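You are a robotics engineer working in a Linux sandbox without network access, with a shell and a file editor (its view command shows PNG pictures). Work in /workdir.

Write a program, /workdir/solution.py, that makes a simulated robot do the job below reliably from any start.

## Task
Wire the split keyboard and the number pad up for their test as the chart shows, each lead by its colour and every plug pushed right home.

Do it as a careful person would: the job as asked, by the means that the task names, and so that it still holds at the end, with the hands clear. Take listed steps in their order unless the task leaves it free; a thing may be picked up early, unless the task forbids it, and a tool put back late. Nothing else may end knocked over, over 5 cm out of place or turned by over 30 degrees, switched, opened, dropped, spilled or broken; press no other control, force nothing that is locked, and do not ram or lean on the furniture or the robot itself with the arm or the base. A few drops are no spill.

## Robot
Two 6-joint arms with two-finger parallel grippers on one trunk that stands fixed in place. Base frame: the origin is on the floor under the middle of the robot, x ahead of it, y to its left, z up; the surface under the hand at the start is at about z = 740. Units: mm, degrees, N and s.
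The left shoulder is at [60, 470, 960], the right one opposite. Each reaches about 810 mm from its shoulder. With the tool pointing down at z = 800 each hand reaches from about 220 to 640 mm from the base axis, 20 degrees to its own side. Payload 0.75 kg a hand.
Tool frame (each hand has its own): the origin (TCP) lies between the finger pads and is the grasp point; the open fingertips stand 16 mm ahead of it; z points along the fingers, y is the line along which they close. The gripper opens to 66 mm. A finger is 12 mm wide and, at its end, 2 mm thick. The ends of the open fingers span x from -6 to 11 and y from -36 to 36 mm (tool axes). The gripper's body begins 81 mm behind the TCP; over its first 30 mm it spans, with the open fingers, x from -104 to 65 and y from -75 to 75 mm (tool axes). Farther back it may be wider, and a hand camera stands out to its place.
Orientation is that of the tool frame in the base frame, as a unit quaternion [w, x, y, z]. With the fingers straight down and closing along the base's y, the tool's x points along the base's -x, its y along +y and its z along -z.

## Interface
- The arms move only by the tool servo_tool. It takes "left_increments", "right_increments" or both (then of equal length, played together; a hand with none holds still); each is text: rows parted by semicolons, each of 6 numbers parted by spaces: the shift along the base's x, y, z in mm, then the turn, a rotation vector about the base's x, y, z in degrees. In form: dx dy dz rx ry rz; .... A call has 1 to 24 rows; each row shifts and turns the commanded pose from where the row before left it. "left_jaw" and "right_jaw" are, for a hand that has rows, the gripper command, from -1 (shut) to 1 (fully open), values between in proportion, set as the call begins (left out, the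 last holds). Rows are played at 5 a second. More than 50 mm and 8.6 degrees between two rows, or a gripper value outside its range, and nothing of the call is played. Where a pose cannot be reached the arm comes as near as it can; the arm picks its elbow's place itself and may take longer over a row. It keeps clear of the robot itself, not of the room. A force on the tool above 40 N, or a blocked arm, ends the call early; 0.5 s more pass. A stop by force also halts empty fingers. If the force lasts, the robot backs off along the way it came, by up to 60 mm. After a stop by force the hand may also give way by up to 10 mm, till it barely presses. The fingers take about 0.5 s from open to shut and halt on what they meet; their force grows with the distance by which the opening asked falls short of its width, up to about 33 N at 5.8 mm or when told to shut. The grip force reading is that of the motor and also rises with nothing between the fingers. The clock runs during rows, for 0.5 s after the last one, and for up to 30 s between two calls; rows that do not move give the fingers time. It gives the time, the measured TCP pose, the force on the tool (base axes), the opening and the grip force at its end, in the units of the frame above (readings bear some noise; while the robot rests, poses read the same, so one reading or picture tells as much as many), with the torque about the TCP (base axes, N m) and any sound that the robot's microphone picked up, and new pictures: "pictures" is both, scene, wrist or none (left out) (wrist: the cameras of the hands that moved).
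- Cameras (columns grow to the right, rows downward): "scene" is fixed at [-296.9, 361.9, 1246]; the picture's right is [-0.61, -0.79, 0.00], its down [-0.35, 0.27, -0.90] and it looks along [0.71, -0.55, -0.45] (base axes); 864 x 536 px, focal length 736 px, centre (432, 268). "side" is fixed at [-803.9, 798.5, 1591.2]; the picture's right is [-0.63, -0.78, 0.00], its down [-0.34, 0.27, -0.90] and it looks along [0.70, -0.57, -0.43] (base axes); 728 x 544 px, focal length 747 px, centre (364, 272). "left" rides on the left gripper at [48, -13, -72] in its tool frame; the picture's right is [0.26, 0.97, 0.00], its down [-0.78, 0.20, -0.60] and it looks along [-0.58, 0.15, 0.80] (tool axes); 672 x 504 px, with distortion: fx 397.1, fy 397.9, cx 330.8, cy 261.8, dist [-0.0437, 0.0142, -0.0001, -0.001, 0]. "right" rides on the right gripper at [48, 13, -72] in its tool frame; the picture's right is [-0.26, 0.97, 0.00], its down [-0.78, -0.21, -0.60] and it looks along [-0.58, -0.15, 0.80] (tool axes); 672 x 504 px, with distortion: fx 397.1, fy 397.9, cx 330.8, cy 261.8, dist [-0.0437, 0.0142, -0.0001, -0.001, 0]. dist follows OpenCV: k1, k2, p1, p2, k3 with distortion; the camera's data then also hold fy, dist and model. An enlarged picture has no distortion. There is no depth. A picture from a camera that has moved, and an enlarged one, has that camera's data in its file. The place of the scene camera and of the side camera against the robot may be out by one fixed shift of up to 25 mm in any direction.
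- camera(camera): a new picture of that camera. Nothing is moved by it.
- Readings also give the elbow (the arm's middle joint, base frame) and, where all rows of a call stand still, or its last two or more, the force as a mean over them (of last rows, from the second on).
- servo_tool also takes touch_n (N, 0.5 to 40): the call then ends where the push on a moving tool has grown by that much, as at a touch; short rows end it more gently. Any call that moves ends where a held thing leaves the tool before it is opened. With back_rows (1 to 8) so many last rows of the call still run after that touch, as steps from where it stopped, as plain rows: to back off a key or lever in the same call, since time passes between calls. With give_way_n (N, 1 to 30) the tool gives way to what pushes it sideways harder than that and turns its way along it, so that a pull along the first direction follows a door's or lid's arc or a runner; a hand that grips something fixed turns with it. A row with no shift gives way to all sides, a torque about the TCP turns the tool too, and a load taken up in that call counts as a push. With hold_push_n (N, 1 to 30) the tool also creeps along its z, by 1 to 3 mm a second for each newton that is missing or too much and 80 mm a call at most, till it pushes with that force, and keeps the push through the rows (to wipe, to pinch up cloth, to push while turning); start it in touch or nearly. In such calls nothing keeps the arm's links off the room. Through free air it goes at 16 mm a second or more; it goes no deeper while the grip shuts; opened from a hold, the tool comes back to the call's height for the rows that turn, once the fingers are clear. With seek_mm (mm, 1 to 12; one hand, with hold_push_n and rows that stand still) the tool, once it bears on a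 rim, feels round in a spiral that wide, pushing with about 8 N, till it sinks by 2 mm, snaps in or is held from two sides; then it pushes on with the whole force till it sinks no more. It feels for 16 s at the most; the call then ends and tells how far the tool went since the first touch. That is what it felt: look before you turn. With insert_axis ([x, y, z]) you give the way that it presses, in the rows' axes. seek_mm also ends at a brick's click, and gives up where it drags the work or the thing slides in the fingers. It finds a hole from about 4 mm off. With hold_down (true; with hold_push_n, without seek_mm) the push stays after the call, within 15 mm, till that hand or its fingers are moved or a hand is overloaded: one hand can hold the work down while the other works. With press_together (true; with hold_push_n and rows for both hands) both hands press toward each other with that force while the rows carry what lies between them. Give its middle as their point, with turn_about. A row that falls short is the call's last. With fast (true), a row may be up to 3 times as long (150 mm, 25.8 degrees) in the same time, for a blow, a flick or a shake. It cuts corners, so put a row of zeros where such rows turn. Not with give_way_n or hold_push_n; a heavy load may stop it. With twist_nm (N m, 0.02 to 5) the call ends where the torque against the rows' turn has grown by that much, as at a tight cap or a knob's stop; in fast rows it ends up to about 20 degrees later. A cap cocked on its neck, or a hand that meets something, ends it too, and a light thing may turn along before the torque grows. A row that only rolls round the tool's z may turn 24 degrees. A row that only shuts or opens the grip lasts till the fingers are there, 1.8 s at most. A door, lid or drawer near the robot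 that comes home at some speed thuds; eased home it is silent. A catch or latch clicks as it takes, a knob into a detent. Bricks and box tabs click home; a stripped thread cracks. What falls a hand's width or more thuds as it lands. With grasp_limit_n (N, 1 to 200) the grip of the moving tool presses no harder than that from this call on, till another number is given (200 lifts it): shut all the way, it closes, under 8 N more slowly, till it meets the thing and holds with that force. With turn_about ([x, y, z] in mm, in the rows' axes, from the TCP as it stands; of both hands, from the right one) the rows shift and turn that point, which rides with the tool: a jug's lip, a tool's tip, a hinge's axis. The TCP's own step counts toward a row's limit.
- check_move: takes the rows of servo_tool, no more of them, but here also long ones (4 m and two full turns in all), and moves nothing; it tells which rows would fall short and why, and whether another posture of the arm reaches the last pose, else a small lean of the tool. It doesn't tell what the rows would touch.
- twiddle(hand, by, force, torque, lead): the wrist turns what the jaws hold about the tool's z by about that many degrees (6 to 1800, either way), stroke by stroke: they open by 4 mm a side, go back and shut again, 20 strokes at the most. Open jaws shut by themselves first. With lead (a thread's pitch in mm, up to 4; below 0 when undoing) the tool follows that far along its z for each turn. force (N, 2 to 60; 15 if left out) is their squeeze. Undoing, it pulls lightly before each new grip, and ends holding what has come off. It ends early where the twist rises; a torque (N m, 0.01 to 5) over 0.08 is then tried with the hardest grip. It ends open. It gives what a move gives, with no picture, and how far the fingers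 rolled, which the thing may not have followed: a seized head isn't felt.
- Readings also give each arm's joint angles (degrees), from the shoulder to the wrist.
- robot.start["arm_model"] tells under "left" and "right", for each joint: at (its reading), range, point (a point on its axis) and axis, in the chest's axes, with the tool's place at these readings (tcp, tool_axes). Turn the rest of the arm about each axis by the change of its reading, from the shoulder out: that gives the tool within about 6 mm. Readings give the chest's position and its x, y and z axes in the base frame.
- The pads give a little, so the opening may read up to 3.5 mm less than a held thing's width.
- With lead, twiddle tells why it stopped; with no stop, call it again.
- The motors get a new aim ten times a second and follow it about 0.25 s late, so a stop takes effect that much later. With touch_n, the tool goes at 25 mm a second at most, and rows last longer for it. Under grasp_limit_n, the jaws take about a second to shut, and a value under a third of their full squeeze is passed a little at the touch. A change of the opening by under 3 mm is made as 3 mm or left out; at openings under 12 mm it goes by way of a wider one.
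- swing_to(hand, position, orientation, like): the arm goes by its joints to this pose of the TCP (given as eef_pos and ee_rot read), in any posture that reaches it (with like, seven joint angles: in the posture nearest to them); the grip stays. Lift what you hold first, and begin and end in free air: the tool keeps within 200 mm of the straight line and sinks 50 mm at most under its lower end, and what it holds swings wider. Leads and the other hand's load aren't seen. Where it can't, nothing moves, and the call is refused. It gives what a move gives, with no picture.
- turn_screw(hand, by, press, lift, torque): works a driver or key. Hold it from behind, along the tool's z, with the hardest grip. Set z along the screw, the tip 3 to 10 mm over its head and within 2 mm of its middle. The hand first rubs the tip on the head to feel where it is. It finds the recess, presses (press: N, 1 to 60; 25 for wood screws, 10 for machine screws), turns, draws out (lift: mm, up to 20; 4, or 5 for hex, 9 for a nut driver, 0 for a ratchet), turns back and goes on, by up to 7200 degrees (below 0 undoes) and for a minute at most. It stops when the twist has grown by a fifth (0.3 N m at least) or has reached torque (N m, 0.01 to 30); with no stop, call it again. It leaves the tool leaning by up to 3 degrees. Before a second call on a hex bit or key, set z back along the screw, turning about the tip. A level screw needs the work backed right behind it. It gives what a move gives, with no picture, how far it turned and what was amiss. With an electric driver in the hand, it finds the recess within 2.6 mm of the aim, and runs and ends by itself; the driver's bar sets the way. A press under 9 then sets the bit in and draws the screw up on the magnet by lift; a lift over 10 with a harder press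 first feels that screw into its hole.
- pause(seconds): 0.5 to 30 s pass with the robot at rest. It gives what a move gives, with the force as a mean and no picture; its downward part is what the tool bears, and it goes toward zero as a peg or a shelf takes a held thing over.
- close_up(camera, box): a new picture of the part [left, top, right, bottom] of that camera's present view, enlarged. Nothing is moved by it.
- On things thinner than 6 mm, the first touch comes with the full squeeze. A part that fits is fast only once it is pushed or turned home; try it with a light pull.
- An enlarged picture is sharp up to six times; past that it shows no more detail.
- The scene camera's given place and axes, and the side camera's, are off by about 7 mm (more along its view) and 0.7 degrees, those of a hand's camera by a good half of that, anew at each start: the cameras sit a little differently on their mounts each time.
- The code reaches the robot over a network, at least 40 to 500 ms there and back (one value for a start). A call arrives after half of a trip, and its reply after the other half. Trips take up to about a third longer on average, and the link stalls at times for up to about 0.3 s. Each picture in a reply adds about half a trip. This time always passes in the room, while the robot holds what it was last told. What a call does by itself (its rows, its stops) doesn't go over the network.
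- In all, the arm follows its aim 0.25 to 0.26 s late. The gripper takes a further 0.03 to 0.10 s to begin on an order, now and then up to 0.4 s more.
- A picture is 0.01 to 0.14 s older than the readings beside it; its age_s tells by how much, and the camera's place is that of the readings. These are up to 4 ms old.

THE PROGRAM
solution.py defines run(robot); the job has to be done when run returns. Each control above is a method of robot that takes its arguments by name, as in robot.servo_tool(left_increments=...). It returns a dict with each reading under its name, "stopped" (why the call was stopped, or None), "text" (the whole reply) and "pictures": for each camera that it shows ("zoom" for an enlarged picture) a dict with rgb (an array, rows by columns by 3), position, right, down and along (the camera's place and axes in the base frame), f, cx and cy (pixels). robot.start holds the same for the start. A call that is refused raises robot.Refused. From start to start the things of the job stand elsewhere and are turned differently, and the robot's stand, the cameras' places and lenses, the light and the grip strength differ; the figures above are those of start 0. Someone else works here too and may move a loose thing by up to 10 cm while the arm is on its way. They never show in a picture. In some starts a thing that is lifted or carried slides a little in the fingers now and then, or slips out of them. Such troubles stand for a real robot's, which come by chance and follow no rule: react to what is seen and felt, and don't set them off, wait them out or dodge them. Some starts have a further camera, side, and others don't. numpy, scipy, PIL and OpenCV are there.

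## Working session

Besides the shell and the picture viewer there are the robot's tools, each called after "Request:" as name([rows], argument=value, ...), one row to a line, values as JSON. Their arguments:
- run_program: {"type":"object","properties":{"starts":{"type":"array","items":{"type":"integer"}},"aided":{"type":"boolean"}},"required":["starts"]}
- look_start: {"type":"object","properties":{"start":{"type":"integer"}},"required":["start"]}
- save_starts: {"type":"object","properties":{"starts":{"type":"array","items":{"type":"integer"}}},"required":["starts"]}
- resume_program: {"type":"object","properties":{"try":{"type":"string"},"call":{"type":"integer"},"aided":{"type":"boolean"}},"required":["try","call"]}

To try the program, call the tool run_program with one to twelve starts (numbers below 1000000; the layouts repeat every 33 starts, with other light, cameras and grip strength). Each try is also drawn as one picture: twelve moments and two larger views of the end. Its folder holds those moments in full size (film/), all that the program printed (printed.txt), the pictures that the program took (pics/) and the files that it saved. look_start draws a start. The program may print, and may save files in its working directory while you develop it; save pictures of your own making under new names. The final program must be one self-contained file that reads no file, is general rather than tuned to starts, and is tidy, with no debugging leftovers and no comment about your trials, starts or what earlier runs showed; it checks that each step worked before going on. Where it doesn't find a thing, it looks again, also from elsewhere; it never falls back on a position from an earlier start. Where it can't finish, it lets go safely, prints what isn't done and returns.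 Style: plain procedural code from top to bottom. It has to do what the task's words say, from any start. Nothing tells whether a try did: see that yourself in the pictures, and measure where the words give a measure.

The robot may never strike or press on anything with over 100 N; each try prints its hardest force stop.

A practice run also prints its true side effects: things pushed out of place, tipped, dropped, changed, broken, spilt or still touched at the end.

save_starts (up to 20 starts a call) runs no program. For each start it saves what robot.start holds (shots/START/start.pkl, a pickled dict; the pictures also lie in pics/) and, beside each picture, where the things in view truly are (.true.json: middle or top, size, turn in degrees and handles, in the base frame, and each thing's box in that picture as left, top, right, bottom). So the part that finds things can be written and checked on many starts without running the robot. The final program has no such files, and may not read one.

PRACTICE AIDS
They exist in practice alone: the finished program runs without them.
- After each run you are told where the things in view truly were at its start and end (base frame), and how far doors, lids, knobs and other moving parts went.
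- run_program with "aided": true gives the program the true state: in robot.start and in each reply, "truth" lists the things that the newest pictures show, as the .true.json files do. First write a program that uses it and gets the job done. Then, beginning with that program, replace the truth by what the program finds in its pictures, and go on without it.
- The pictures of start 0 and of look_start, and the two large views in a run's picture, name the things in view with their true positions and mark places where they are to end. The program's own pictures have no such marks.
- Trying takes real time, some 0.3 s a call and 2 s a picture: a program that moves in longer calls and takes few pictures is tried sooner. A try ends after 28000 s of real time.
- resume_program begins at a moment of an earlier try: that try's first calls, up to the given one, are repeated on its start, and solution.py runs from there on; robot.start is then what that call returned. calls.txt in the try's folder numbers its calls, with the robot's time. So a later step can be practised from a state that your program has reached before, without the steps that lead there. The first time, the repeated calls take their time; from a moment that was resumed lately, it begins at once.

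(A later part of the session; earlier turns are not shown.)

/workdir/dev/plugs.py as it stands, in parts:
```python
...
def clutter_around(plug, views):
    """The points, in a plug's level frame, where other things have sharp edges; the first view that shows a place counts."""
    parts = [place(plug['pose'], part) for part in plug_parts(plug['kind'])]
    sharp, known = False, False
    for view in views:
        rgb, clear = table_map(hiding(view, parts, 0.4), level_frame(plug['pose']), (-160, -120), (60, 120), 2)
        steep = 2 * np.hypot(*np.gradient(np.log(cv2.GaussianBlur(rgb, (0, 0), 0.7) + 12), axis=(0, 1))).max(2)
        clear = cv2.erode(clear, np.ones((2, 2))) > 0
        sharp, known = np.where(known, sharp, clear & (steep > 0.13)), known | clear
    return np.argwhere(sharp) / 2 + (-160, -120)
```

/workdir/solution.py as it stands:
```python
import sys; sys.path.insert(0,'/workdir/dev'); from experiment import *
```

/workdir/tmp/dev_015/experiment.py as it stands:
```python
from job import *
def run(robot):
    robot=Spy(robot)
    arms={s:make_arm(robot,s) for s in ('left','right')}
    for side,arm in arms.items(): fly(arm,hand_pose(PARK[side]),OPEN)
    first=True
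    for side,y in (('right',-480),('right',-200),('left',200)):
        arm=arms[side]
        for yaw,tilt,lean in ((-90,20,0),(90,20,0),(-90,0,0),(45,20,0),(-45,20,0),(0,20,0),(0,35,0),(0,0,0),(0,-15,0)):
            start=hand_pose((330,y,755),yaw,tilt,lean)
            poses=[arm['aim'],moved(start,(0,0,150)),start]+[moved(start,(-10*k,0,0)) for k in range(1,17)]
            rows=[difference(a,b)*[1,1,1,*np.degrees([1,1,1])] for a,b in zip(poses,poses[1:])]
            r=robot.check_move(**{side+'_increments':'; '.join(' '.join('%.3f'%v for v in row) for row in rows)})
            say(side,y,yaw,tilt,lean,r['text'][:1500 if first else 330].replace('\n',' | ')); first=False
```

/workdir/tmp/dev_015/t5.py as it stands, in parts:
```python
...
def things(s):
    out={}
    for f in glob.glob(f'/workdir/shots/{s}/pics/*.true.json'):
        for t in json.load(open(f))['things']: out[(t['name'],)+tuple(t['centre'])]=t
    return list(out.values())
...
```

```bash
cd /workdir; cat dev/view.py; cat dev/b3.py dev/b4.py dev/b6.py; cat dev/t5.py; cat dev/experiment.py; cat dev/lib.py
```

```text
"""view.py RUN n1,n2,.. [cols] [w] : pictures with overlays"""
import sys,pickle; sys.path.insert(0,'/workdir/dev'); sys.path.insert(0,'/workdir')
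from job import *
from montage import montage
def load(run,n):
    m=pickle.load(open(f'/workdir/runs/{run}/v/{n:04d}.pkl','rb')); rgb=cv2.imread(f'/workdir/runs/{run}/v/{n:04d}.png')[:,:,::-1].copy()
    rgb=rgb.astype(np.float32); m.update(rgb=rgb,soft=cv2.GaussianBlur(rgb,(0,0),1.0),grey=rgb.mean(2),clear=np.ones(rgb.shape[:2],np.float32))
    return hiding(m,[place(m['hand'],f) for f in both_fingers(FINGER,m['width'])],0.4)
def marks(run):
    out=[]
    try:
        with open(f'/workdir/runs/{run}/marks.pkl','rb') as f:
            while True: out.append(pickle.load(f))
    except (EOFError,FileNotFoundError): return out
def line(im,pts,c,closed=True): cv2.polylines(im,[np.int32(np.reshape(pts,(-1,2))*16)],closed,c,1,cv2.LINE_AA,4)
def overlay(v,ms,gain=1.4):
    im=np.clip(v['rgb'][:,:,::-1]*gain,0,255).astype(np.uint8).copy()
    for n,tag,d in ms:
        if n!=v['n']: continue
        if tag=='plug':
            for part in plug_parts(d['kind']): line(im,cv2.convexHull(pixels(v,place(d['pose'],part)).astype(np.float32)),(0,255,0))
            if d.get('hidden'):
                for f in both_fingers(FINGER,v['width']): line(im,cv2.convexHull(pixels(v,place(v['hand'],f)).astype(np.float32)),(255,128,0))
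        if tag=='face':
            cs=d.get('centres',[])
            for c in d.get('shown',[]): cv2.circle(im,tuple(np.int32(pixels(v,place(d['pose'],c)))),6,(0,0,255),1)
            for c in cs: cv2.circle(im,tuple(np.int32(pixels(v,place(d['pose'],c)))),3,(0,255,255),-1)
        if tag=='points':
            for c in d['points']: cv2.circle(im,tuple(np.int32(pixels(v,c))),3,(255,0,255),-1)
    return im[::-1,::-1]
if __name__=='__main__':
    ims=[];lab=[];rest=[]
    for a in sys.argv[1:]:
        if ':' not in a: rest.append(a); continue
        run,ns=a.split(':'); run=run.replace('_','_start'); ms=marks(run)
        for n in ns.split(','):
            v=load(run,int(n.rstrip('p'))); ims.append(overlay(v,[] if n.endswith('p') else ms)); lab.append(a.split(':')[0]+' '+n)
    cols=int(rest[0]) if rest else 3; w=int(rest[1]) if len(rest)>1 else 500
    cv2.imwrite('/workdir/tmp/m.png',montage(ims,cols,(w,w*3//4),lab))
from view import *
import time
from multiprocessing import Pool
def true_mid(t):
    kind=' '.join(t['name'].split()[1:-1]); yaw=np.radians(90+t['yaw'])
    return np.array(t['centre'][:2])+np.array([np.cos(yaw),np.sin(yaw)])*(BOOT-PINS[kind][0])/2, kind, np.degrees(yaw)
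def one(s):
    run=f'017_start{s}'; P=pickle.load(open(f'/workdir/runs/{run}/plugs.pkl','rb')); rows=[]
    for n,tag,d in marks(run):
        if tag!='data' or d['what']!='overview': continue
        v=load(run,n); y=v['hand'][1,3]
        for colour in TINTS:
            ps=[t for t in P if t['name'].startswith(colour)]; kind=true_mid(ps[0])[1]
            t0=time.time(); out=spot_plugs(v,kind,colour,np.int32([d['front']-290,y-260]),np.int32([d['front']+50,y+260])); dt=time.time()-t0
            used=set()
            for t in ps:
                m,k,yaw=true_mid(t)
                hit=[(sc,pose,i) for i,(sc,pose) in enumerate(out) if norm(place(pose,MIDDLE)[:2]-m)<45]
                px=pixels(v,np.r_[m,745]); vis=sample(cv2.erode(v['clear'],np.ones((41,41))),px[None,None])[0,0]>0.99 and abs(m[1]-y)<230 and 20<px[0]<650 and 20<px[1]<484
                if hit:
                    sc,pose,i=hit[0]; used|={h[2] for h in hit}
                    rows.append((s,n,colour,'T',sc,(heading(pose)-yaw+180)%360-180,*(place(pose,MIDDLE)[:2]-m),vis,dt,*m))
                elif vis: rows.append((s,n,colour,'T',0,0,0,0,vis,dt,*m))
            for i,(sc,pose) in enumerate(out):
                if i not in used: rows.append((s,n,colour,'F',sc,heading(pose),place(pose,MIDDLE)[0]-d['front'],place(pose,MIDDLE)[1]-d['y0'],0,dt,*place(pose,MIDDLE)[:2]))
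    return rows
if __name__=='__main__':
    R=sum(Pool(2).map(one,(34,37,38,42,49,57,63,65)),[]); pickle.dump(R,open('/workdir/tmp/b3.pkl','wb'))
    for c in TINTS:
        T=[r for r in R if r[2]==c and r[3]=='T' and r[8]]; F=sorted([r for r in R if r[2]==c and r[3]=='F'],key=lambda r:-r[4])
        print(c,'n',len(T),'true pct',np.percentile([r[4] for r in T],[0,5,25,50,90]),'flips',sum(abs(r[5])>30 for r in T),'t',np.max([r[9] for r in T]).round(2),'false n',len(F),[sum(r[4]>th for r in F) for th in (0.3,0.4,0.5,0.6)])
        print('   low',[(r[0],r[1],round(float(r[4]),2),int(r[5]),int(r[10]),int(r[11])) for r in sorted(T,key=lambda r:r[4])[:5]])
        print('   false',[(r[0],r[1],round(float(r[4]),2),int(r[5]),int(r[6]),int(r[7])) for r in F[:6]])
    T=np.array([r[6:8] for r in R if r[3]=='T' and r[4]>0.4]); print('pos err',np.percentile(T,[0,5,50,95,100],axis=0).T)
from view import *
from b3 import true_mid
import time, hooks
from multiprocessing import Pool
def one(s):
    run=f'017_start{s}'; rows=[]
    for n,tag,d in marks(run):
        if tag!='data' or d['what']=='overview': continue
        v=load(run,n); t=d['thing']; m,kind,yaw=true_mid(t); colour=t['name'].split()[0]
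        kinds=['narrow usb','wide usb'] if 'usb' in kind else [kind]
        out=[(sc,p) for sc,p in spot_plugs(v,kind,colour,np.int32(m-120),np.int32(m+120)) if norm(place(p,MIDDLE)[:2]-m)<45]
        if not out: rows.append((s,n,d['what'],colour,kind,0,0,0,0,0,0,0,0)); continue
        sc,guess=out[0]; fits=[]
        for k,flip in itertools.product(kinds,(np.eye(4),frame(turn([0,0,np.pi]),2*MIDDLE))):
            pose,q=fit_plug(v,k,colour,guess@flip,np.r_[10,10,10,np.radians([4,4,10])])
            fits.append((q,k,abs((heading(pose)-yaw+180)%360-180)<45,pose))
        good=[f for f in fits if f[1]==kind and f[2]]
        if not good: rows.append((s,n,d['what'],colour,kind,sc,0,0,0,0,0,0,0)); continue
        g=good[0]
        rows.append((s,n,d['what'],colour,kind,sc,abs((heading(guess)-yaw+180)%360-180)<45,g[0],max([f[0] for f in fits if not f[2]]),max([f[0] for f in fits if f[1]!=kind],default=0),place(g[3],MIDDLE)[2]-t['centre'][2],(heading(g[3])-yaw+180)%360-180,out[1][0] if len(out)>1 else 0))
    return rows
if __name__=='__main__':
    R=sum(Pool(2).map(one,(34,37,38,42,49,57,63,65)),[])
    for what in ('down','zoom','close'):
        for c in TINTS:
            T=[r for r in R if r[2]==what and r[3]==c]; A=np.array([r[5:] for r in T],float)
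            print(what,c,len(T),'spot',np.percentile(A[:,0],[0,50]),'dir ok',int(A[:,1].sum()),'q',np.percentile(A[:,2],[0,20,50]),'q-flip',np.percentile(A[:,2]-A[:,3],[0,50]),'q-kind',np.percentile(A[:,2]-A[:,4],[0,50]),'dz',np.percentile(A[:,5],[0,50,100]))
    for r in R:
        if r[7]<0.55 or r[7]<r[8]+0.03 or r[7]<r[9]+0.02: print(r[:5],np.array(r[5:],float))
from view import *
from b3 import true_mid
ims=[];lab=[]
for s in (34,37,38,42,49,57,63,65):
  run=f'017_start{s}'
  for n,tag,d in marks(run):
    if tag!='data' or d['what']!='zoom': continue
    v=load(run,n); raw=load(run,n-1); t=d['thing']; m,kind,yaw=true_mid(t); colour=t['name'].split()[0]
    out=[(sc,p) for sc,p in spot_plugs(v,kind,colour,np.int32(m-80),np.int32(m+80)) if norm(place(p,MIDDLE)[:2]-m)<45]
    if not out: print('none',s,n,colour); continue
    pose,q=max([fit_plug(v,kind,colour,out[0][1]@flip,np.r_[10,10,10,np.radians([4,4,10])]) for flip in (np.eye(4),frame(turn([0,0,np.pi]),2*MIDDLE))],key=lambda f:f[1])
    plug={'kind':kind,'pose':pose}; c=clutter_around(plug,[v,raw])
    near=c[(abs(c[:,0]+17)<12)&(abs(c[:,1])<BODIES[kind][0]/2+10)]
    if len(near):
        rgb,_=table_map(v,level_frame(pose),(-60,-30),(30,30),3); im=np.clip(rgb[:,:,::-1]*1.5,0,255).astype(np.uint8).copy()
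        for a,b in c: 
            if -60<a<29 and -30<b<29: im[int((a+60)*3),int((b+30)*3)]=(255,0,255)
        ims.append(im[::-1,::-1].copy()); cv2.putText(ims[-1],f'{s} {n} {len(near)}',(2,12),0,0.45,(0,255,255))
print(len(ims)); ims=ims[:27]
while len(ims)%9: ims.append(ims[0]*0)
cv2.imwrite('/workdir/tmp/m.png',np.vstack([np.hstack(ims[k:k+9]) for k in range(0,len(ims),9)]))
import sys,json,glob; sys.path.insert(0,'/workdir/dev')
from lib import *
def things(s):
    out={}
    for f in glob.glob(f'/workdir/shots/{s}/pics/*.true.json'):
        for t in json.load(open(f))['things']: out[(t['name'],)+tuple(t['centre'])]=t
    return list(out.values())
def ok(a,T,q0):
    q,e=ik(a,T,q0); 
    return e<0.1 and abs(q[4])>np.radians(12) and q[1]<np.radians(68)
if __name__=='__main__':
  for s in range(33):
    S=pickle.load(open(f'/workdir/shots/{s}/start.pkl','rb')); th=things(s)
    kb=[t for t in th if t['name']=='left keyboard half']
    if not kb: print(s,'none'); continue
    x,y=kb[0]['centre'][:2]; x-=52
    line=f'{s} face {x:.0f} y {y:.0f} '
    for n,dy in (('rL',108),('lL',35),('lU',-35),('pU',-141),('PAD',-240),('OUT',-585)):
        line+=' | '+n
        for h in ('left','right'):
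            a=arm(S,h); good=[t for t in range(0,41,5) if ok(a,hand([x-10,y+dy,788],0,t),a['at'])]
            if good: line+=f' {h[0]}{good[0]}-{good[-1]}'
    print(line)
from job import *
def run(robot):
    robot=Spy(robot)
    job={'arms':{s:make_arm(robot,s) for s in ('left','right')}}
    for arm in job['arms'].values(): calibrate(arm)
    find_row(job)
    front,y0,_=job['places']['tester']; T={}
    def keep(v,tag,**k):
        for t in D.get('last truth',[]):
            if 'plug' in t['name']: T[(t['name'],round(t['centre'][1]/100))]=t
        jot(v,'data',what=tag,**k)
    for y in y0+np.array([460,300,120,-60,-240]):
        arm=take_arm(job,'left' if y>0 else 'right')
        for tilt in (0,-22):
            fly(arm,hand_pose((max(front-200,230),y,1000),0,tilt),OPEN); keep(look(arm),'overview',front=front,y0=y0)
    rng=np.random.default_rng(1)
    for t in sorted(T.values(),key=lambda t:t['centre'][1]):
        colour,kind=t['name'].split()[0],' '.join(t['name'].split()[1:-1]); c=np.array(t['centre'])
        arm=take_arm(job,'left' if c[1]>0 else 'right')
        near=c+np.r_[rng.normal(0,12,2),0]; near[1]=max(near[1],arm['wall']+95)
        poses=[backed(hand_pose((*near[:2],885),yaw,tilt),back,0) for tilt,back in ((-15,5),(0,15),(15,45),(30,90)) for yaw in (0,45,-45)]
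        fly(arm,next((p for p in poses if can_reach(arm,p)),poses[-3]),OPEN)
        keep(look(arm),'down',thing=t); keep(look(arm,c,2.5),'zoom',thing=t)
        yaw=90+t['yaw']
        plug={'kind':kind,'pose':frame(turn([0,0,np.radians(yaw)]),c)@frame(origin=(BODY/2+(BOOT-PINS[kind][0])/2,0,0))}
        hand=backed(grasp_pose(plug,20),15,40)
        ok=can_reach(arm,hand) and not is_cramped(job,plug['pose']); say(t['name'],c,'ok',ok,can_take(arm,grasp_pose(plug,20)))
        if ok: fly(arm,hand,45); keep(look(arm,c,1.6),'close',thing=t)
    pickle.dump(list(T.values()),open('plugs.pkl','wb'))
    for side,arm in job['arms'].items(): fly(arm,hand_pose(PARK[side]),OPEN)
import numpy as np, time, pickle, cv2
from kin import *
np.set_printoptions(precision=2,suppress=True,linewidth=200)
DOWN=np.diag([-1.,1,-1])
def hand(p,yaw=0,tilt=0,roll=0):
    return T_(rv([0,0,np.radians(yaw)])@rv([np.radians(roll),0,0])@rv([0,-np.radians(tilt),0])@DOWN,p)
class B:
    def __init__(s,robot,start0=None):
        s.robot=robot; s.r=robot.start; s.log=[('start',robot.start)]
        S=start0 or robot.start
        s.arm={h:arm(S,h) for h in ('left','right')}
        s.cmd={h:pose(robot.start,h) for h in ('left','right')}
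        s.truth={}
        s.note(robot.start)
    def note(s,r):
        for t in r.get('truth') or []:
            s.truth[(t['name'],)+tuple(t['centre'])]=t
    def play(s,h,Ts,still=0,jaw=None,tag='',**kw):
        rows=[];T0=s.cmd[h]
        for T in Ts:
            d=dpose(T,T0); d[3:]=np.degrees(d[3:]); rows.append(' '.join('%.4f'%v for v in d)); T0=T
        rows+=['0 0 0 0 0 0']*still
        a={h+'_increments':';'.join(rows)}
        if jaw is not None: a[h+'_jaw']=jaw
        t=time.time()
        r=s.robot.servo_tool(**a,**kw); s.cmd[h]=T0; s.r=r; s.note(r)
        r['cmd']=T0; r['hand']=h
        e=dpose(pose(r,h),T0); e[3:]=np.degrees(e[3:])
        extra=[l for l in r['text'].split('\n') if not l.startswith(('time','left_','right_','chest','left joints','right joints'))]
        print(tag,h,T0[:3,3],'err',e,'F',r.get(h+'_mean force',r[h+'_force']),'w',r[h+'_width'],r['stopped'] or '','t',r['time'],'real %.1f'%(time.time()-t),*extra,flush=True)
        s.log.append((tag,r))
        return r
    def go(s,h,T,step=40,still=0,**kw):
        T0=s.cmd[h]; d=dpose(T,T0)
        n=int(max(1,np.ceil(np.linalg.norm(d[:3])/step),np.ceil(np.degrees(np.linalg.norm(d[3:]))/8)))
        Ts=[T_(rv(d[3:]*k/n)@T0[:3,:3],T0[:3,3]+d[:3]*k/n) for k in range(1,n+1)]
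        while len(Ts)+still>24:
            s.play(h,Ts[:20]); Ts=Ts[20:]
        return s.play(h,Ts,still=still,**kw)
    def look(s,h,tag=''):
        r=s.robot.camera(camera=h); s.note(r); r['hand']=h; s.log.append((tag,r)); return r['pictures'][h]
    def zoom(s,h,c,z,tag=''):
        w,hh=672/z,504/z
        x=min(max(c[0]-w/2,0),672-w); y=min(max(c[1]-hh/2,0),504-hh)
        r=s.robot.close_up(camera=h,box=[int(x),int(y),int(x+w),int(y+hh)]); s.note(r); r['hand']=h; s.log.append((tag,r)); return r['pictures']['zoom']
    def save(s): pickle.dump(s.log,open('log.pkl','wb'))
def camT(p): 
    return T_(Rot.from_matrix(np.array([p['right'],p['down'],p['along']]).T).as_matrix(),p['position'])
def Kof(p): return np.array([[p['f'],0,p['cx']],[0,p.get('fy',p['f']),p['cy']],[0,0,1.]])
def proj(p,X,C=None):
    C=camT(p) if C is None else C
    Xc=(np.atleast_2d(X)-C[:3,3])@C[:3,:3]
    return cv2.projectPoints(Xc.astype(float),np.zeros(3),np.zeros(3),Kof(p),np.array(p.get('dist',np.zeros(5)),float))[0][:,0]
def camera_in_tool(S,h): return np.linalg.inv(pose(S,h))@camT(S['pictures'][h])
import builtins,sys
def quiet():
    f=open('out.txt','w',buffering=1); sys.stdout=f
```

View /workdir/start0/pics/000_scene.png

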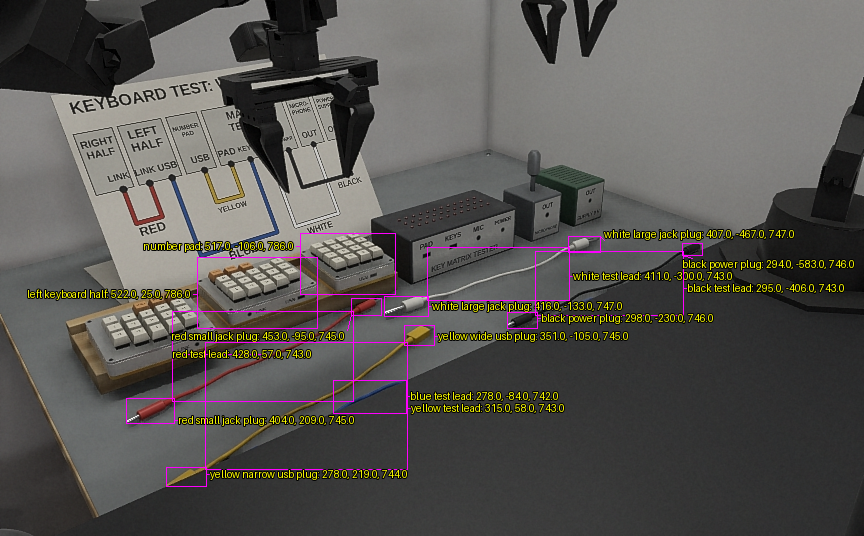

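```bash
cd /workdir; cat dev/a3.py | head -50; cat > dev/c1.py <<'E'
from t5 import things
import numpy as np
for s in range(33):
    th=things(s); kb=[t for t in th if t['name']=='left keyboard half'][0]
    f=kb['centre'][0]-52; y0=kb['centre'][1]-305
    out=[]
    for c in ('red','yellow','blue','white','black'):
        ps=sorted([t for t in th if t['name'].startswith(c) and 'plug' in t['name']],key=lambda t:-t['centre'][1])
        out.append(c[:3]+' '+' '.join('%s(%d,%d,%d)'%(t['name'].split()[1][0],t['centre'][0]-f,t['centre'][1]-y0,(90+t['yaw']+180)%360-180) for t in ps))
    print(s,'F%d Y%d'%(f,y0),' | '.join(out))
E
cd dev; python c1.py
```

```text
from view import *
import faces
from scipy.optimize import least_squares
run='014_start19'
for name in ('tester','microphone','supply'):
    f=FACES[name]; k=0.96
    f['sockets']={l:(kind,a*k) for l,(kind,a) in f['sockets'].items()}; f['plate']=tuple(x*k for x in f['plate']); f['words']=[(w[0],)+tuple(x*k for x in w[1:]) for w in f['words']]
for kk in ('large jack','power','wide usb'): MOUTHS[kk]=tuple(x*0.96 for x in MOUTHS[kk])
MOUTHS['small jack']=(4.7,4.7); MOUTHS['narrow usb']=(9.6,3.7)
ims=[]
for name in FACES:
    obs=[];poses={}; M=face_marks(name)
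    for n,t,d in marks(run):
        if t!='calib' or d['name']!=name or d['zoom']==6: continue
        v=load(run,n); tag=d['tag_']
        if d['zoom']==1: poses[tag]=seek_face(v,name,frame(origin=d['p']),(35,35,25))[0]; raw=v
        else:
            if tag=='B' and name in('microphone','supply','tester'):
                im=flatten(v,poses[tag],spot(0,6),(400 if name=='tester' else 160,150),4); ims.append(im)
        for m in M:
            sh,sc=peak(likeness(v,poses[tag],m,(3,3)))
            if sc>0.6 and abs(sh).max()<17:
                px=pixels(v,place(poses[tag],m['centre']+spot(*sh/FINE)))
                obs.append((tag,v,m['kind'],px,1.0 if d['zoom']==1 else 0.6,sc))
    names=[m['kind'] for m in M]; C=np.array([m['centre'] for m in M]); tags=list(poses)
    free=np.ones(C.shape)*3.0
    for i,m in enumerate(M):
        if 'screw' not in m['kind']: free[i,0]=1e-3
        if 'hole' in m['kind']: free[i]=1e-3
    def res(x,full=False):
        P={t:poses[t]@nudge(x[6*i:6*i+6]*[1,1,1,.01,.01,.01]) for i,t in enumerate(tags)}; D=x[6*len(tags):].reshape(-1,3); X=C+D
        r=[(pixels(v,place(P[t],X[names.index(k)]))-px)*w*3 for t,v,k,px,w,sc in obs]
        ex=[]
        cs=[X[i] for i,k in enumerate(names) if 'corner' in k or 'screw' in k]
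        ex+=[(cs[0][2]-cs[2][2])*20,(cs[1][2]-cs[3][2])*20,(cs[0][1]-cs[1][1])*20,(cs[2][1]-cs[3][1])*20,(cs[0][0]-cs[2][0])*20,(cs[1][0]-cs[3][0])*20]
        if 'screws' in FACES[name]: ex+=[(cs[0][2]-cs[1][2])*20,(cs[0][1]+cs[2][1])*20]
        if name in('right half','number pad'): ex+=[(abs(cs[0][1])-FACES[name]['screws'])*20]
        if name in('microphone','supply'): ex+=[(cs[1][2]-cs[0][2]-H)*20]
        return (P,X,np.array(r)) if full else np.r_[np.ravel(r),(D/free).ravel(),ex]
    s=least_squares(res,np.zeros(6*len(tags)+C.size),loss='soft_l1'); P,X,r=res(s.x,True)
    print(name,'rms',np.median(abs(r))/3,[six(P[t]) for t in tags])
    for k,x,c in zip(names,X,C): print('   %-12s across %.2f down %.2f depth %.2f'%(k,-x[1],-x[2],x[0]),(x-c),sum(o[2]==k for o in obs),'%.2f'%np.mean([o[5] for o in obs if o[2]==k] or [0]))
    if name=='tester': H=X[names.index('corner-11')][2]-X[names.index('corner-1-1')][2]
cv2.imwrite('/workdir/tmp/m.png',np.clip(np.hstack(ims)*1.3,0,255))
0 F470 Y-280 red s(-66,489,99) s(-17,185,-81) | yel n(-192,499,105) w(-119,175,-77) | blu n(-199,435,97) | whi l(-54,147,88) l(-63,-187,-92) | bla p(-172,50,89) p(-176,-303,-91)
1 F470 Y-230 red s(-3,526,87) s(-15,218,-92) | yel n(-147,423,90) w(-148,91,-90) | blu n(-175,361,88) w(-194,-120,-92) | whi l(-77,123,95) l(-49,-210,-85) | bla p(-220,163,90) p(-221,-190,-90)
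2 F463 Y-230 red s(-63,506,101) s(-2,205,-79) | yel n(-172,391,102) w(-104,67,-77) | blu n(-58,371,78) w(-161,-100,-102) | whi l(-60,28,88) l(-69,-306,-91) | bla p(-222,99,90) p(-220,-255,-90)
3 F470 Y-230 red s(-9,424,81) s(-59,120,-99) | yel n(-165,510,87) w(-181,178,-93) | blu n(-117,300,98) w(-53,-178,-82) | whi l(-35,8,79) l(-97,-320,-101) | bla p(-110,121,82) p(-159,-229,-98)
4 F517 Y-286 red s(-29,495,80) s(-81,191,-100) | yel n(-209,504,103) w(-136,181,-77) | blu n(-163,388,105) w(-64,-83,-82) | whi l(-40,46,92) l(-51,-288,-92) | bla p(-28,156,86) p(-10,-193,-77)Traceback (most recent call last):
  File "/workdir/dev/c1.py", line 4, in <module>
    th=things(s); kb=[t for t in th if t['name']=='left keyboard half'][0]
                     ~~~~~~~~~~~~~~~~~~~~~~~~~~~~~~~~~~~~~~~~~~~~~~~~~~^^^
IndexError: list index out of range
```

```bash
cd /workdir/dev; cat > c1.py <<'E'
from t5 import things
import numpy as np
for s in range(5,33):
    th=things(s); kb=[t for t in th if t['name']=='left keyboard half']
    if kb: f=kb[0]['centre'][0]-52; y0=kb[0]['centre'][1]-305
    else:
        kb=[t for t in th if t['name']=='number pad']
        if not kb: print(s,[t['name'] for t in th if 'plug' not in t['name']]); continue
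        f=kb[0]['centre'][0]-47; y0=kb[0]['centre'][1]-176
    out=[]
    for c in ('red','yellow','blue','white','black'):
        ps=sorted([t for t in th if t['name'].startswith(c) and 'plug' in t['name']],key=lambda t:-t['centre'][1])
        out.append(c[:3]+' '+' '.join('%s(%d,%d,%d)'%(t['name'].split()[1][0],t['centre'][0]-f,t['centre'][1]-y0,(90+t['yaw']+180)%360-180) for t in ps))
    print(s,'F%d Y%d'%(f,y0),'|'.join(out))
E
python c1.py
```

```text
5 F413 Y-233 red s(-38,502,80) s(-93,199,-100)|yel n(-187,466,94) w(-134,138,-84)|blu n(-157,535,90) w(-194,54,-94)|whi l(-79,65,95) l(-47,-267,-85)|bla p(-125,43,84) p(-159,-309,-96)
6 F503 Y-232 red s(-16,454,92) s(-5,147,-88)|yel n(-101,511,93) w(-82,179,-87)|blu n(-205,411,96) w(-155,-68,-84)|whi l(-73,86,89) l(-35,-243,-99)|bla p(-22,24,70) p(-126,-312,-101)
7 F464 Y-223 red s(-94,490,86) s(-116,183,-94)|yel n(-53,404,82) w(-101,75,-98)|blu n(-203,442,92) w(-189,-39,-88)|whi l(-55,81,82) l(-175,-226,-126)|bla p(-146,-12,104) p(-59,-354,-76)
8 F454 Y-236 red s(-11,500,79) s(-70,198,-101)|yel n(-173,451,106) w(-86,130,-75)|blu n(-196,361,110) w(-147,-113,-90)|whi l(-28,132,84) l(-60,-200,-96)|bla p(-132,39,90) p(-131,-315,-90)
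9 F559 Y-230 red s(-99,511,92) s(-85,203,-87)|yel n(-189,501,96) w(-151,172,-84)|blu n(-207,413,91) w(-200,-69,-89)|whi l(-84,116,71) l(-191,-200,-109)|bla p(-102,-11,93) p(-82,-364,-87)
10 F494 Y-230 red s(-7,503,90) s(-5,195,-90)|yel n(-117,522,92) w(-104,190,-88)|blu n(-178,520,100) w(-91,46,-80)|whi l(-17,9,89) l(-22,-325,-91)|bla p(-157,86,84) p(-196,-265,-96)
11 F520 Y-280 red s(-12,461,78) s(-73,159,-101)|yel n(-205,473,101) w(-144,147,-78)|blu n(-53,506,75) w(-179,43,-97)|whi l(-57,47,87) l(-72,-286,-93)|bla p(-132,18,83) p(-175,-333,-97)
12 F448 Y-228 red s(-56,482,94) s(-19,176,-86)|yel n(7,487,69) w(-110,176,-111)|blu n(-146,379,88) w(-160,-103,-92)|whi l(-51,5,98) l(-2,-325,-82)|bla p(-83,98,99) p(-28,-251,-81)
13 F469 Y-233 red s(-66,532,84) s(-99,225,-96)|yel n(-205,445,101) w(-172,116,-86)|blu n(-191,531,87) w(-213,49,-93)|whi l(-85,128,71) l(-192,-188,-109)|bla p(-33,8,80) p(-95,-340,-100)
14 F459 Y-232 red s(-31,532,85) s(-59,225,-95)|yel n(-96,395,88) w(-110,63,-92)|blu n(-209,454,89) w(-217,-28,-91)|whi l(-43,137,91) l(-37,-196,-88)|bla p(3,-9,83) p(-94,-342,-93)
15 F465 Y-224 red s(-7,521,81) s(-55,216,-99)|yel n(-156,474,92) w(-143,142,-88)|blu n(-206,527,94) w(-169,46,-86)|whi l(-94,75,101) l(-31,-253,-79)|bla p(-56,-11,92) p(-48,-363,-89)
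16 F446 Y-229 red s(12,513,79) s(-45,210,-101)|yel n(-141,310,109) w(-35,-4,-71)|blu n(-172,498,89) w(-183,16,-91)|whi l(-19,105,92) l(-9,-228,-88)|bla p(-140,21,104) p(-55,-323,-76)
17 F462 Y-233 red s(-113,530,101) s(-52,228,-79)|yel n(-175,437,92) w(-165,105,-88)|blu n(-221,376,93) w(-193,-105,-87)|whi l(-68,86,92) l(-108,-242,-114)|bla p(-3,5,74) p(-34,-343,-85)
18 F518 Y-235 red s(-20,508,92) s(-8,200,-88)|yel n(-201,503,113) w(-73,197,-67)|blu n(-184,370,86) w(-222,-111,-94)|whi l(-58,115,92) l(-43,-218,-87)|bla p(-174,40,95) p(-143,-312,-85)
19 F470 Y-230 red s(-29,514,89) s(-32,206,-90)|yel n(-83,527,86) w(-108,196,-94)|blu n(-190,522,93) w(-167,41,-87)|whi l(-29,122,89) l(-32,-212,-90)|bla p(-121,13,75) p(-213,-328,-105)
20 F470 Y-230 red s(-102,513,91) s(-97,205,-89)|yel n(-114,425,82) w(-159,96,-98)|blu n(-197,485,90) w(-201,3,-90)|whi l(-49,116,80) l(-103,-214,-99)|bla p(-108,11,79) p(-172,-336,-100)
21 F462 Y-231 red s(-61,442,100) s(-9,138,-80)|yel n(-138,451,86) w(-156,120,-106)|blu n(-158,336,88) w(-178,-145,-92)|whi l(-55,56,95) l(-24,-277,-85)|bla p(-90,136,77) p(-168,-209,-103)
22 F467 Y-223 red s(-72,511,90) s(-68,203,-89)|yel n(-205,442,90) w(-139,119,-82)|blu n(-170,504,90) w(-169,24,-90)|whi l(-71,110,82) l(-114,-221,-97)|bla p(-128,2,85) p(-161,-350,-95)
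23 F463 Y-232 red s(-46,485,79) s(-93,180,-100)|yel n(-115,425,80) w(-141,94,-94)|blu n(-171,527,104) w(-53,60,-75)|whi l(-35,176,90) l(-32,-158,-89)|bla p(-144,25,86) p(-166,-327,-94)
24 F470 Y-280 red s(-38,522,77) s(-109,222,-103)|yel n(-113,519,81) w(-165,191,-99)|blu n(-201,471,92) w(-110,12,-54)|whi l(-138,101,74) l(-201,-223,-92)|bla p(-45,3,76) p(-134,-339,-104)
25 F450 Y-235 red s(-65,501,80) s(-118,230,-59)|yel n(-119,521,84) w(-154,191,-96)|blu n(-89,430,87) w(-99,-50,-91)|whi l(-53,111,87) l(-68,-223,-93)|bla p(-203,169,94) p(-175,-184,-86)
26 F470 Y-230 red s(-48,490,75) s(-125,192,-104)|yel n(-115,457,78) w(-166,130,-99)|blu n(-89,377,68) w(-182,-95,-98)|whi l(-94,90,96) l(-57,-242,-84)|bla p(-44,-12,77) p(-123,-357,-103)
27 F470 Y-230 red s(-99,482,96) s(-63,176,-84)|yel n(-141,503,95) w(-111,173,-85)|blu n(-108,417,97) w(-46,-61,-83)|whi l(-102,71,102) l(-34,-256,-78)|bla p(-167,49,86) p(-190,-304,-94)
28 F443 Y-231 red s(-58,496,99) s(-7,192,-80)|yel n(-191,498,105) w(-107,177,-75)|blu n(-178,362,97) w(-200,-117,-95)|whi l(-74,37,89) l(-76,-297,-90)|bla p(-26,23,88) p(-38,-330,-92)
29 F461 Y-236 red s(-79,533,91) s(-23,232,-71)|yel n(-30,401,73) w(-128,84,-107)|blu n(-200,371,88) w(-213,-110,-92)|whi l(-63,128,94) l(-39,-205,-86)|bla p(-112,-8,99) p(-58,-357,-81)
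30 F401 Y-231 red s(4,391,73) s(-83,96,-106)|yel n(-134,515,93) w(-118,184,-87)|blu n(-171,492,87) w(-198,11,-93)|whi l(-75,8,103) l(2,-317,-77)|bla p(-161,114,93) p(-142,-239,-87)
31 F493 Y-280 red s(-55,471,104) s(20,172,-76)|yel n(-40,378,92) w(-29,46,-88)|blu n(-158,403,88) w(-177,-79,-92)|whi l(-68,71,97) l(-26,-261,-83)|bla p(-157,103,100) p(-96,-245,-80)
32 F447 Y-229 red s(-41,500,101) s(-94,212,-87)|yel n(-84,512,89) w(-53,181,-93)|blu n(-191,523,94) w(-158,42,-86)|whi l(-22,14,88) l(-32,-320,-92)|bla p(-201,113,90)
```

```bash
cd /workdir; echo "import sys; sys.path.insert(0,'/workdir/dev'); from job import *" > solution.py; ls runs; for s in 19 0; do echo == $s; grep -v '^    #' runs/015_start$s/out.txt | grep -e '^pushed' -e '^socket' -e RAKE -e '^PLUG' -e DRAW -e RELOC -e SEEN -e '^gripped' | sed 's/np.float64//g; s/array//g' | cut -c1-170; done
```

```text
003_start0
004_start0
004_start19
004_start26
005_start0
005_start19
005_start26
006_start1
006_start19
006_start26
007_start0
007_start19
008_start0
009_start0
009_start19
009_start26
010_start19
011_start26
012_start26
013_start0
013_start19
013_start26
014_start19
015_start0
015_start19
015_start2
015_start26
016_start30
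017_start34
017_start37
017_start38
017_start42
017_start49
017_start57
017_start63
017_start65
== 19
pushed right half 3.28 [ 3.28 -0.4  -5.58]
socket right half LINK left 20 [460.74 215.04 769.76  -1.8    0.68  -0.66] 6 [([0.  , 0.01])]
pushed left half 6.32 [ 6.32 -1.48 -6.22]
socket left half LINK left 20 [467.38  77.9  775.67  -1.22   2.14  -0.51] 5 [([0.02, 0.01])]
socket left half USB left 20 [468.3   77.6  772.15  -2.35   2.64  -1.1 ] 8 [([0.02, 0.01])]
pushed number pad 3.53 [ 3.53  3.29 -2.59]
socket number pad USB right 20 [472.54 -47.86 783.34  -0.95  -1.06  -0.21] 6 [([ 0.01, -0.02])]
socket tester PAD right 20 [ 472.83 -229.75  783.47   -0.87   -1.67    0.3 ] 32 [([0.06, 0.04])]
socket tester KEYS right 20 [ 472.8  -229.48  782.46   -1.06   -1.12    0.32] 31 [([-0.01,  0.02])]
socket tester MIC right 20 [ 471.84 -229.6   781.29   -1.26   -1.21    0.31] 34 [([ 0.02, -0.04])]
socket tester POWER right 20 [ 471.06 -229.59  779.8    -1.34   -0.86    0.39] 27 [([0.  , 0.02])]
socket microphone OUT right 20 [ 470.86 -396.52  780.8    -1.1    -0.17    0.51] 17 [([-0.01,  0.08])]
socket supply OUT right 20 [ 469.62 -495.52  779.94   -0.92    0.18    0.54] 15 [([-0.01,  0.14])]
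PLUG white large jack [ 444.13 -109.1   746.64   -0.6     0.95   89.22] 0.69 tester row 472.10 crowd 0.01
RAKE
PLUG white large jack [ 374.2  -108.22  747.17   -2.17   -1.42   89.44] 0.68 tester row 472.10 crowd 0.10
DRAW OUT 58 right ((0.025053922293631556), ((-0.4869802258498732), (-49.99593294638872), (0.0)))
PLUG white large jack [ 372.94 -155.12  746.81   -1.36   -0.07   80.32] 0.68 tester row 471.68 crowd 0.09
DRAW OUT 42 right ((0.025745508279735548), ((23.685208701547655), (-39.53526109669492), (0.0)))
PLUG white large jack [ 401.   -188.52  747.45    0.11   -0.2    73.54] 0.67 tester row 471.37 crowd 0.03
gripped 13.40 [-14.32  -2.24  16.7    1.51  21.77   0.12]
SEEN large jack tester 0 False [19.93  0.84  1.28]
SEEN large jack tester 1 True [0.53 0.31 0.22]
PLUG white large jack [ 379.33 -508.57  749.27   -0.64   -4.94  -63.75] 0.71 microphone row 469.55 crowd 0.08
DRAW OUT 50 right ((0.026966875771024724), ((-42.257686038672226), (18.054874000247022), (-0.0)))
PLUG white large jack [ 337.9  -491.4   751.05   -4.65   -2.6   -70.28] 0.61 microphone row 469.60 crowd 0.06
gripped 13.60 [-14.82  -0.69  18.57  -2.82  19.33   1.24]
SEEN large jack microphone 0 True [0.09 0.14 0.45]
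PLUG black power [ 358.65 -211.78  741.63    0.49    1.13   58.36] 0.79 tester row 471.16 crowd 0.00
gripped 10.50 [-12.38  -0.32  20.58   3.63  18.18  -0.09]
SEEN power tester 0 True [1.11 0.09 0.32]
PLUG black power [ 250.8  -564.64  760.43  -12.19  -11.4  -103.35] 0.71 supply row 469.55 crowd 0.00
gripped 10.50 [-13.41  -2.11  21.56  -3.91  12.72   1.1 ]
SEEN power supply 0 True [1.03 0.27 0.36]
PLUG red small jack [441.68 -41.43 743.76   0.05  -1.21 -90.45] 0.75 left half row 472.40 crowd 0.09
RAKE
PLUG red small jack [ 370.04  -41.63  741.98    0.91    1.05 -107.45] 0.65 left half row 472.41 crowd 0.32
DRAW OUT 42 left ((0.04697126380390125), ((-32.4330551269023), (46.874807258886875), (0.0)))
PLUG red small jack [ 305.51   10.24  749.71   -7.12   -1.64 -136.01] 0.74 left half row 470.39 crowd 0.40
DRAW OUT 66 left ((0.027483471089232596), ((45.86398748604673), (2.5016868917493937), (-0.0)))
PLUG red small jack [ 349.38   11.72  748.09   -5.03   -0.94 -145.91] 0.76 left half row 470.33 crowd 0.09
DRAW OUT 42 left ((0.03962095718194629), ((12.165651904356322), (44.41370109495554), (-0.0)))
PLUG red small jack [407.12 293.48 745.66  -0.63   0.36 117.2 ] 0.80 left half row 460.29 crowd 0.07
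RAKE
PLUG yellow wide usb [ 322.11  -45.63  742.29    0.73   -6.93 -109.86] 0.93 tester row 472.57 crowd 0.14
DRAW OUT 66 left ((0.03282085734056646), ((40.11650024195263), (22.688003960244238), (0.0)))
PLUG yellow wide usb [ 350.87  -24.37  743.07    0.18   -2.5  -112.09] 0.89 tester row 471.74 crowd 0.13
DRAW OUT 50 left ((0.05161236426432758), ((-36.74578625664643), (68.85950293037165), (-0.0)))
PLUG yellow wide usb [ 287.8    55.22  751.9     1.12    0.3  -162.73] 0.88 tester row 468.64 crowd 0.21
DRAW OUT 58 left ((0.024305197245699368), ((24.51575554804013), (39.034440346304976), (0.0)))
PLUG yellow wide usb [ 317.57   80.52  747.28   11.95   -1.3  -175.93] 0.84 tester row 467.61 crowd 0.19
DRAW OUT 42 left ((0.031308859605165), ((36.488615639796414), (-27.670959540593817), (0.0)))
PLUG yellow wide usb [ 345.81   32.6   748.     -9.06   -3.42 -153.45] 0.95 tester row 469.52 crowd 0.17
DRAW OUT 42 left ((0.03674470618892785), ((11.18849629057474), (55.67845766074633), (-0.0)))
== 0
pushed right half 1.30 [ 1.3 -3.5 -4.7]
socket right half LINK left 20 [457.06 165.4  780.89   1.85  -3.03  -1.07] 6 [([ 0.01, -0.01])]
pushed left half -1.87 [-1.87 -3.29 -4.2 ]
socket left half LINK left 20 [473.96  23.04 780.77   0.99  -2.21  -1.29] 5 [([0.02, 0.  ])]
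socket left half USB left 20 [478.82  23.49 778.67  -1.19  -2.54  -1.31] 8 [([0., 0.])]
pushed number pad 0.69 [ 0.69  1.28 -5.77]
socket number pad USB right 20 [ 473.04 -108.33  780.05   -1.58    1.56   -7.  ] 6 [([ 0.01, -0.01])]
socket tester PAD right 20 [ 466.14 -279.45  779.96    1.79   -0.91   -3.9 ] 34 [([0.04, 0.07])]
socket tester KEYS right 20 [ 468.97 -280.29  780.67    1.69   -0.34   -3.88] 32 [([-0.03,  0.04])]
socket tester MIC right 20 [ 472.44 -280.85  781.62    1.51   -0.44   -3.92] 30 [([-0.03,  0.01])]
socket tester POWER right 20 [ 475.95 -281.18  782.95    1.37   -0.32   -3.9 ] 25 [([-0.01,  0.07])]
socket microphone OUT right 20 [ 471.16 -449.55  780.98    1.12   -0.     -3.97] 17 [([-0.04,  0.12])]
socket supply OUT right 20 [ 470.48 -550.83  780.56    0.85    0.18   -4.04] 15 [([-0.03,  0.13])]
PLUG white large jack [ 420.83 -132.48  747.44   -0.36    0.87   83.85] 0.76 tester row 473.24 crowd 0.07
RAKE
PLUG white large jack [ 374.07 -130.68  748.02    2.95    1.55   90.6 ] 0.69 tester row 473.21 crowd 0.11
DRAW OUT 58 right ((0.029824317600077224), ((-29.434460999101436), (-50.330013649636555), (0.0)))
PLUG white large jack [ 341.42 -168.57  747.16    0.3     2.35  104.92] 0.75 tester row 473.85 crowd 0.13
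DRAW OUT 66 right ((0.025750318340551224), ((38.000396827177), (-26.09372803650619), (-0.0)))
PLUG white large jack [ 372.83 -196.23  746.47   -3.76   -3.76  113.75] 0.64 tester row 474.31 crowd 0.11
DRAW OUT 50 right ((0.02700284388628978), ((-13.246645458875335), (-44.11945038162486), (-0.0)))
PLUG white large jack [ 363.31 -237.17  747.27    0.02    0.77  130.21] 0.73 tester row 474.99 crowd 0.07
gripped 13.40 [-12.93  -0.96  16.61  -0.68  22.17  -0.51]
SEEN large jack tester 0 True [0.61 0.01 1.35]
PLUG white large jack [ 422.15 -513.79  749.19   -3.9    -4.67  -39.38] 0.74 microphone row 470.56 crowd 0.09
DRAW OUT 58 right ((0.032219996792254325), ((-46.02599270424396), (-1.0595994670043056), (-0.0)))
PLUG white large jack [ 379.01 -513.78  749.29   -1.45   -2.33  -37.49] 0.73 microphone row 470.56 crowd 0.09
DRAW OUT 66 right ((0.024361644475205346), ((-46.011146029167875), (-2.5179028632829996), (-0.0)))
PLUG white large jack [ 378.94 -514.22  748.24   -2.83   -1.61  -40.65] 0.74 microphone row 470.56 crowd 0.10
DRAW OUT 66 right ((0.028524903901552573), ((-46.0958280312422), (0.038199460475998204), (-0.0)))
PLUG white large jack [ 338.62 -512.55  751.07   -1.28   -4.89  -38.7 ] 0.67 microphone row 470.57 crowd 0.10
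DRAW OUT 42 right ((0.08029465219045899), ((0.9435231780973626), (56.93711011303481), (-0.0)))
PLUG white large jack [ 341.18 -456.25  749.9    -0.21   -2.8   -34.13] 0.66 microphone row 470.98 crowd 0.09
DRAW OUT 42 right ((0.0354591121012425), ((-66.5735073333425), (-9.216173196330441), (-0.0)))
PLUG black power [ 302.08 -218.24  742.23   -2.29    1.1    85.01] 0.78 tester row 474.68 crowd 0.00
gripped 10.60 [-9.79  2.66 22.48 -0.21 16.74  0.16]
SEEN power tester 0 True [0.95 0.24 1.02]
PLUG black power [ 289.51 -593.73  761.82   -5.68   -3.79  -98.14] 0.68 supply row 470.29 crowd 0.00
gripped 10.60 [-12.25  -2.78  22.4   -1.16  13.45   0.4 ]
SEEN power supply 0 True [1.04 0.66 2.96]
PLUG red small jack [ 457.11 -110.5   743.43   -1.17   -0.72  -85.44] 0.86 left half row 472.88 crowd 0.25
RAKE
PLUG red small jack [ 367.81 -115.73  743.67    2.53    1.25 -101.16] 0.74 left half row 472.96 crowd 0.33
DRAW OUT 50 right ((0.07942644443916304), ((-5.041860990490398), (51.92071551494245), (0.0)))
PLUG red small jack [ 364.43  -62.8   744.94   -2.6    -2.24 -108.39] 0.74 left half row 474.34 crowd 0.12
DRAW OUT 50 left ((0.043155120212172306), ((-12.679248179882338), (56.85074901390364), (-0.0)))
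PLUG red small jack [ 352.15    2.83  740.12   -0.86   -0.16 -126.17] 0.74 left half row 476.48 crowd 0.05
gripped 9.40 [-13.28  -0.41  19.74   0.28  21.71  -0.28]
SEEN small jack left half 0 True [-3.16  0.46  1.92]
PLUG yellow wide usb [ 356.24 -122.34  743.73   -0.25   -4.84  -81.65] 0.95 tester row 473.08 crowd 0.12
DRAW OUT 66 right ((0.03785302328246046), ((-36.78686877325432), (45.01804285223346), (-0.0)))
PLUG yellow wide usb [323.85 -77.4  743.75   0.47  -5.01 -80.2 ] 0.92 tester row 473.86 crowd 0.21
DRAW OUT 66 left ((0.0753003601602378), ((23.64390139086869), (39.57145459065934), (-0.0)))
PLUG yellow wide usb [339.45 -38.74 743.63  -2.14  -4.02 -87.07] 0.96 tester row 475.12 crowd 0.18
DRAW OUT 66 left ((0.0467793865940241), ((-3.972205802666352), (79.70828551715151), (-0.0)))
PLUG yellow wide usb [337.35  47.25 740.28   1.82  -1.87 -84.55] 0.96 tester row 473.75 crowd 0.16
DRAW OUT 66 left ((0.04003455045558943), ((41.443436717035155), (39.10622410381684), (0.0)))
PLUG yellow wide usb [ 353.42   90.1   740.18    0.2     0.14 -104.49] 0.95 tester row 467.69 crowd 0.08
DRAW OUT 66 left ((0.03456303527376128), ((-20.29052293410743), (41.391770431700515), (0.0)))
```

```bash
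cd /workdir/dev; sed -i 's/steep > 0.13/steep > 0.2/' plugs.py; sed -i 's/^from view import \*/from view import */' b6.py; python b6.py
```

```text
none 34 73 red
none 49 74 red
14
```

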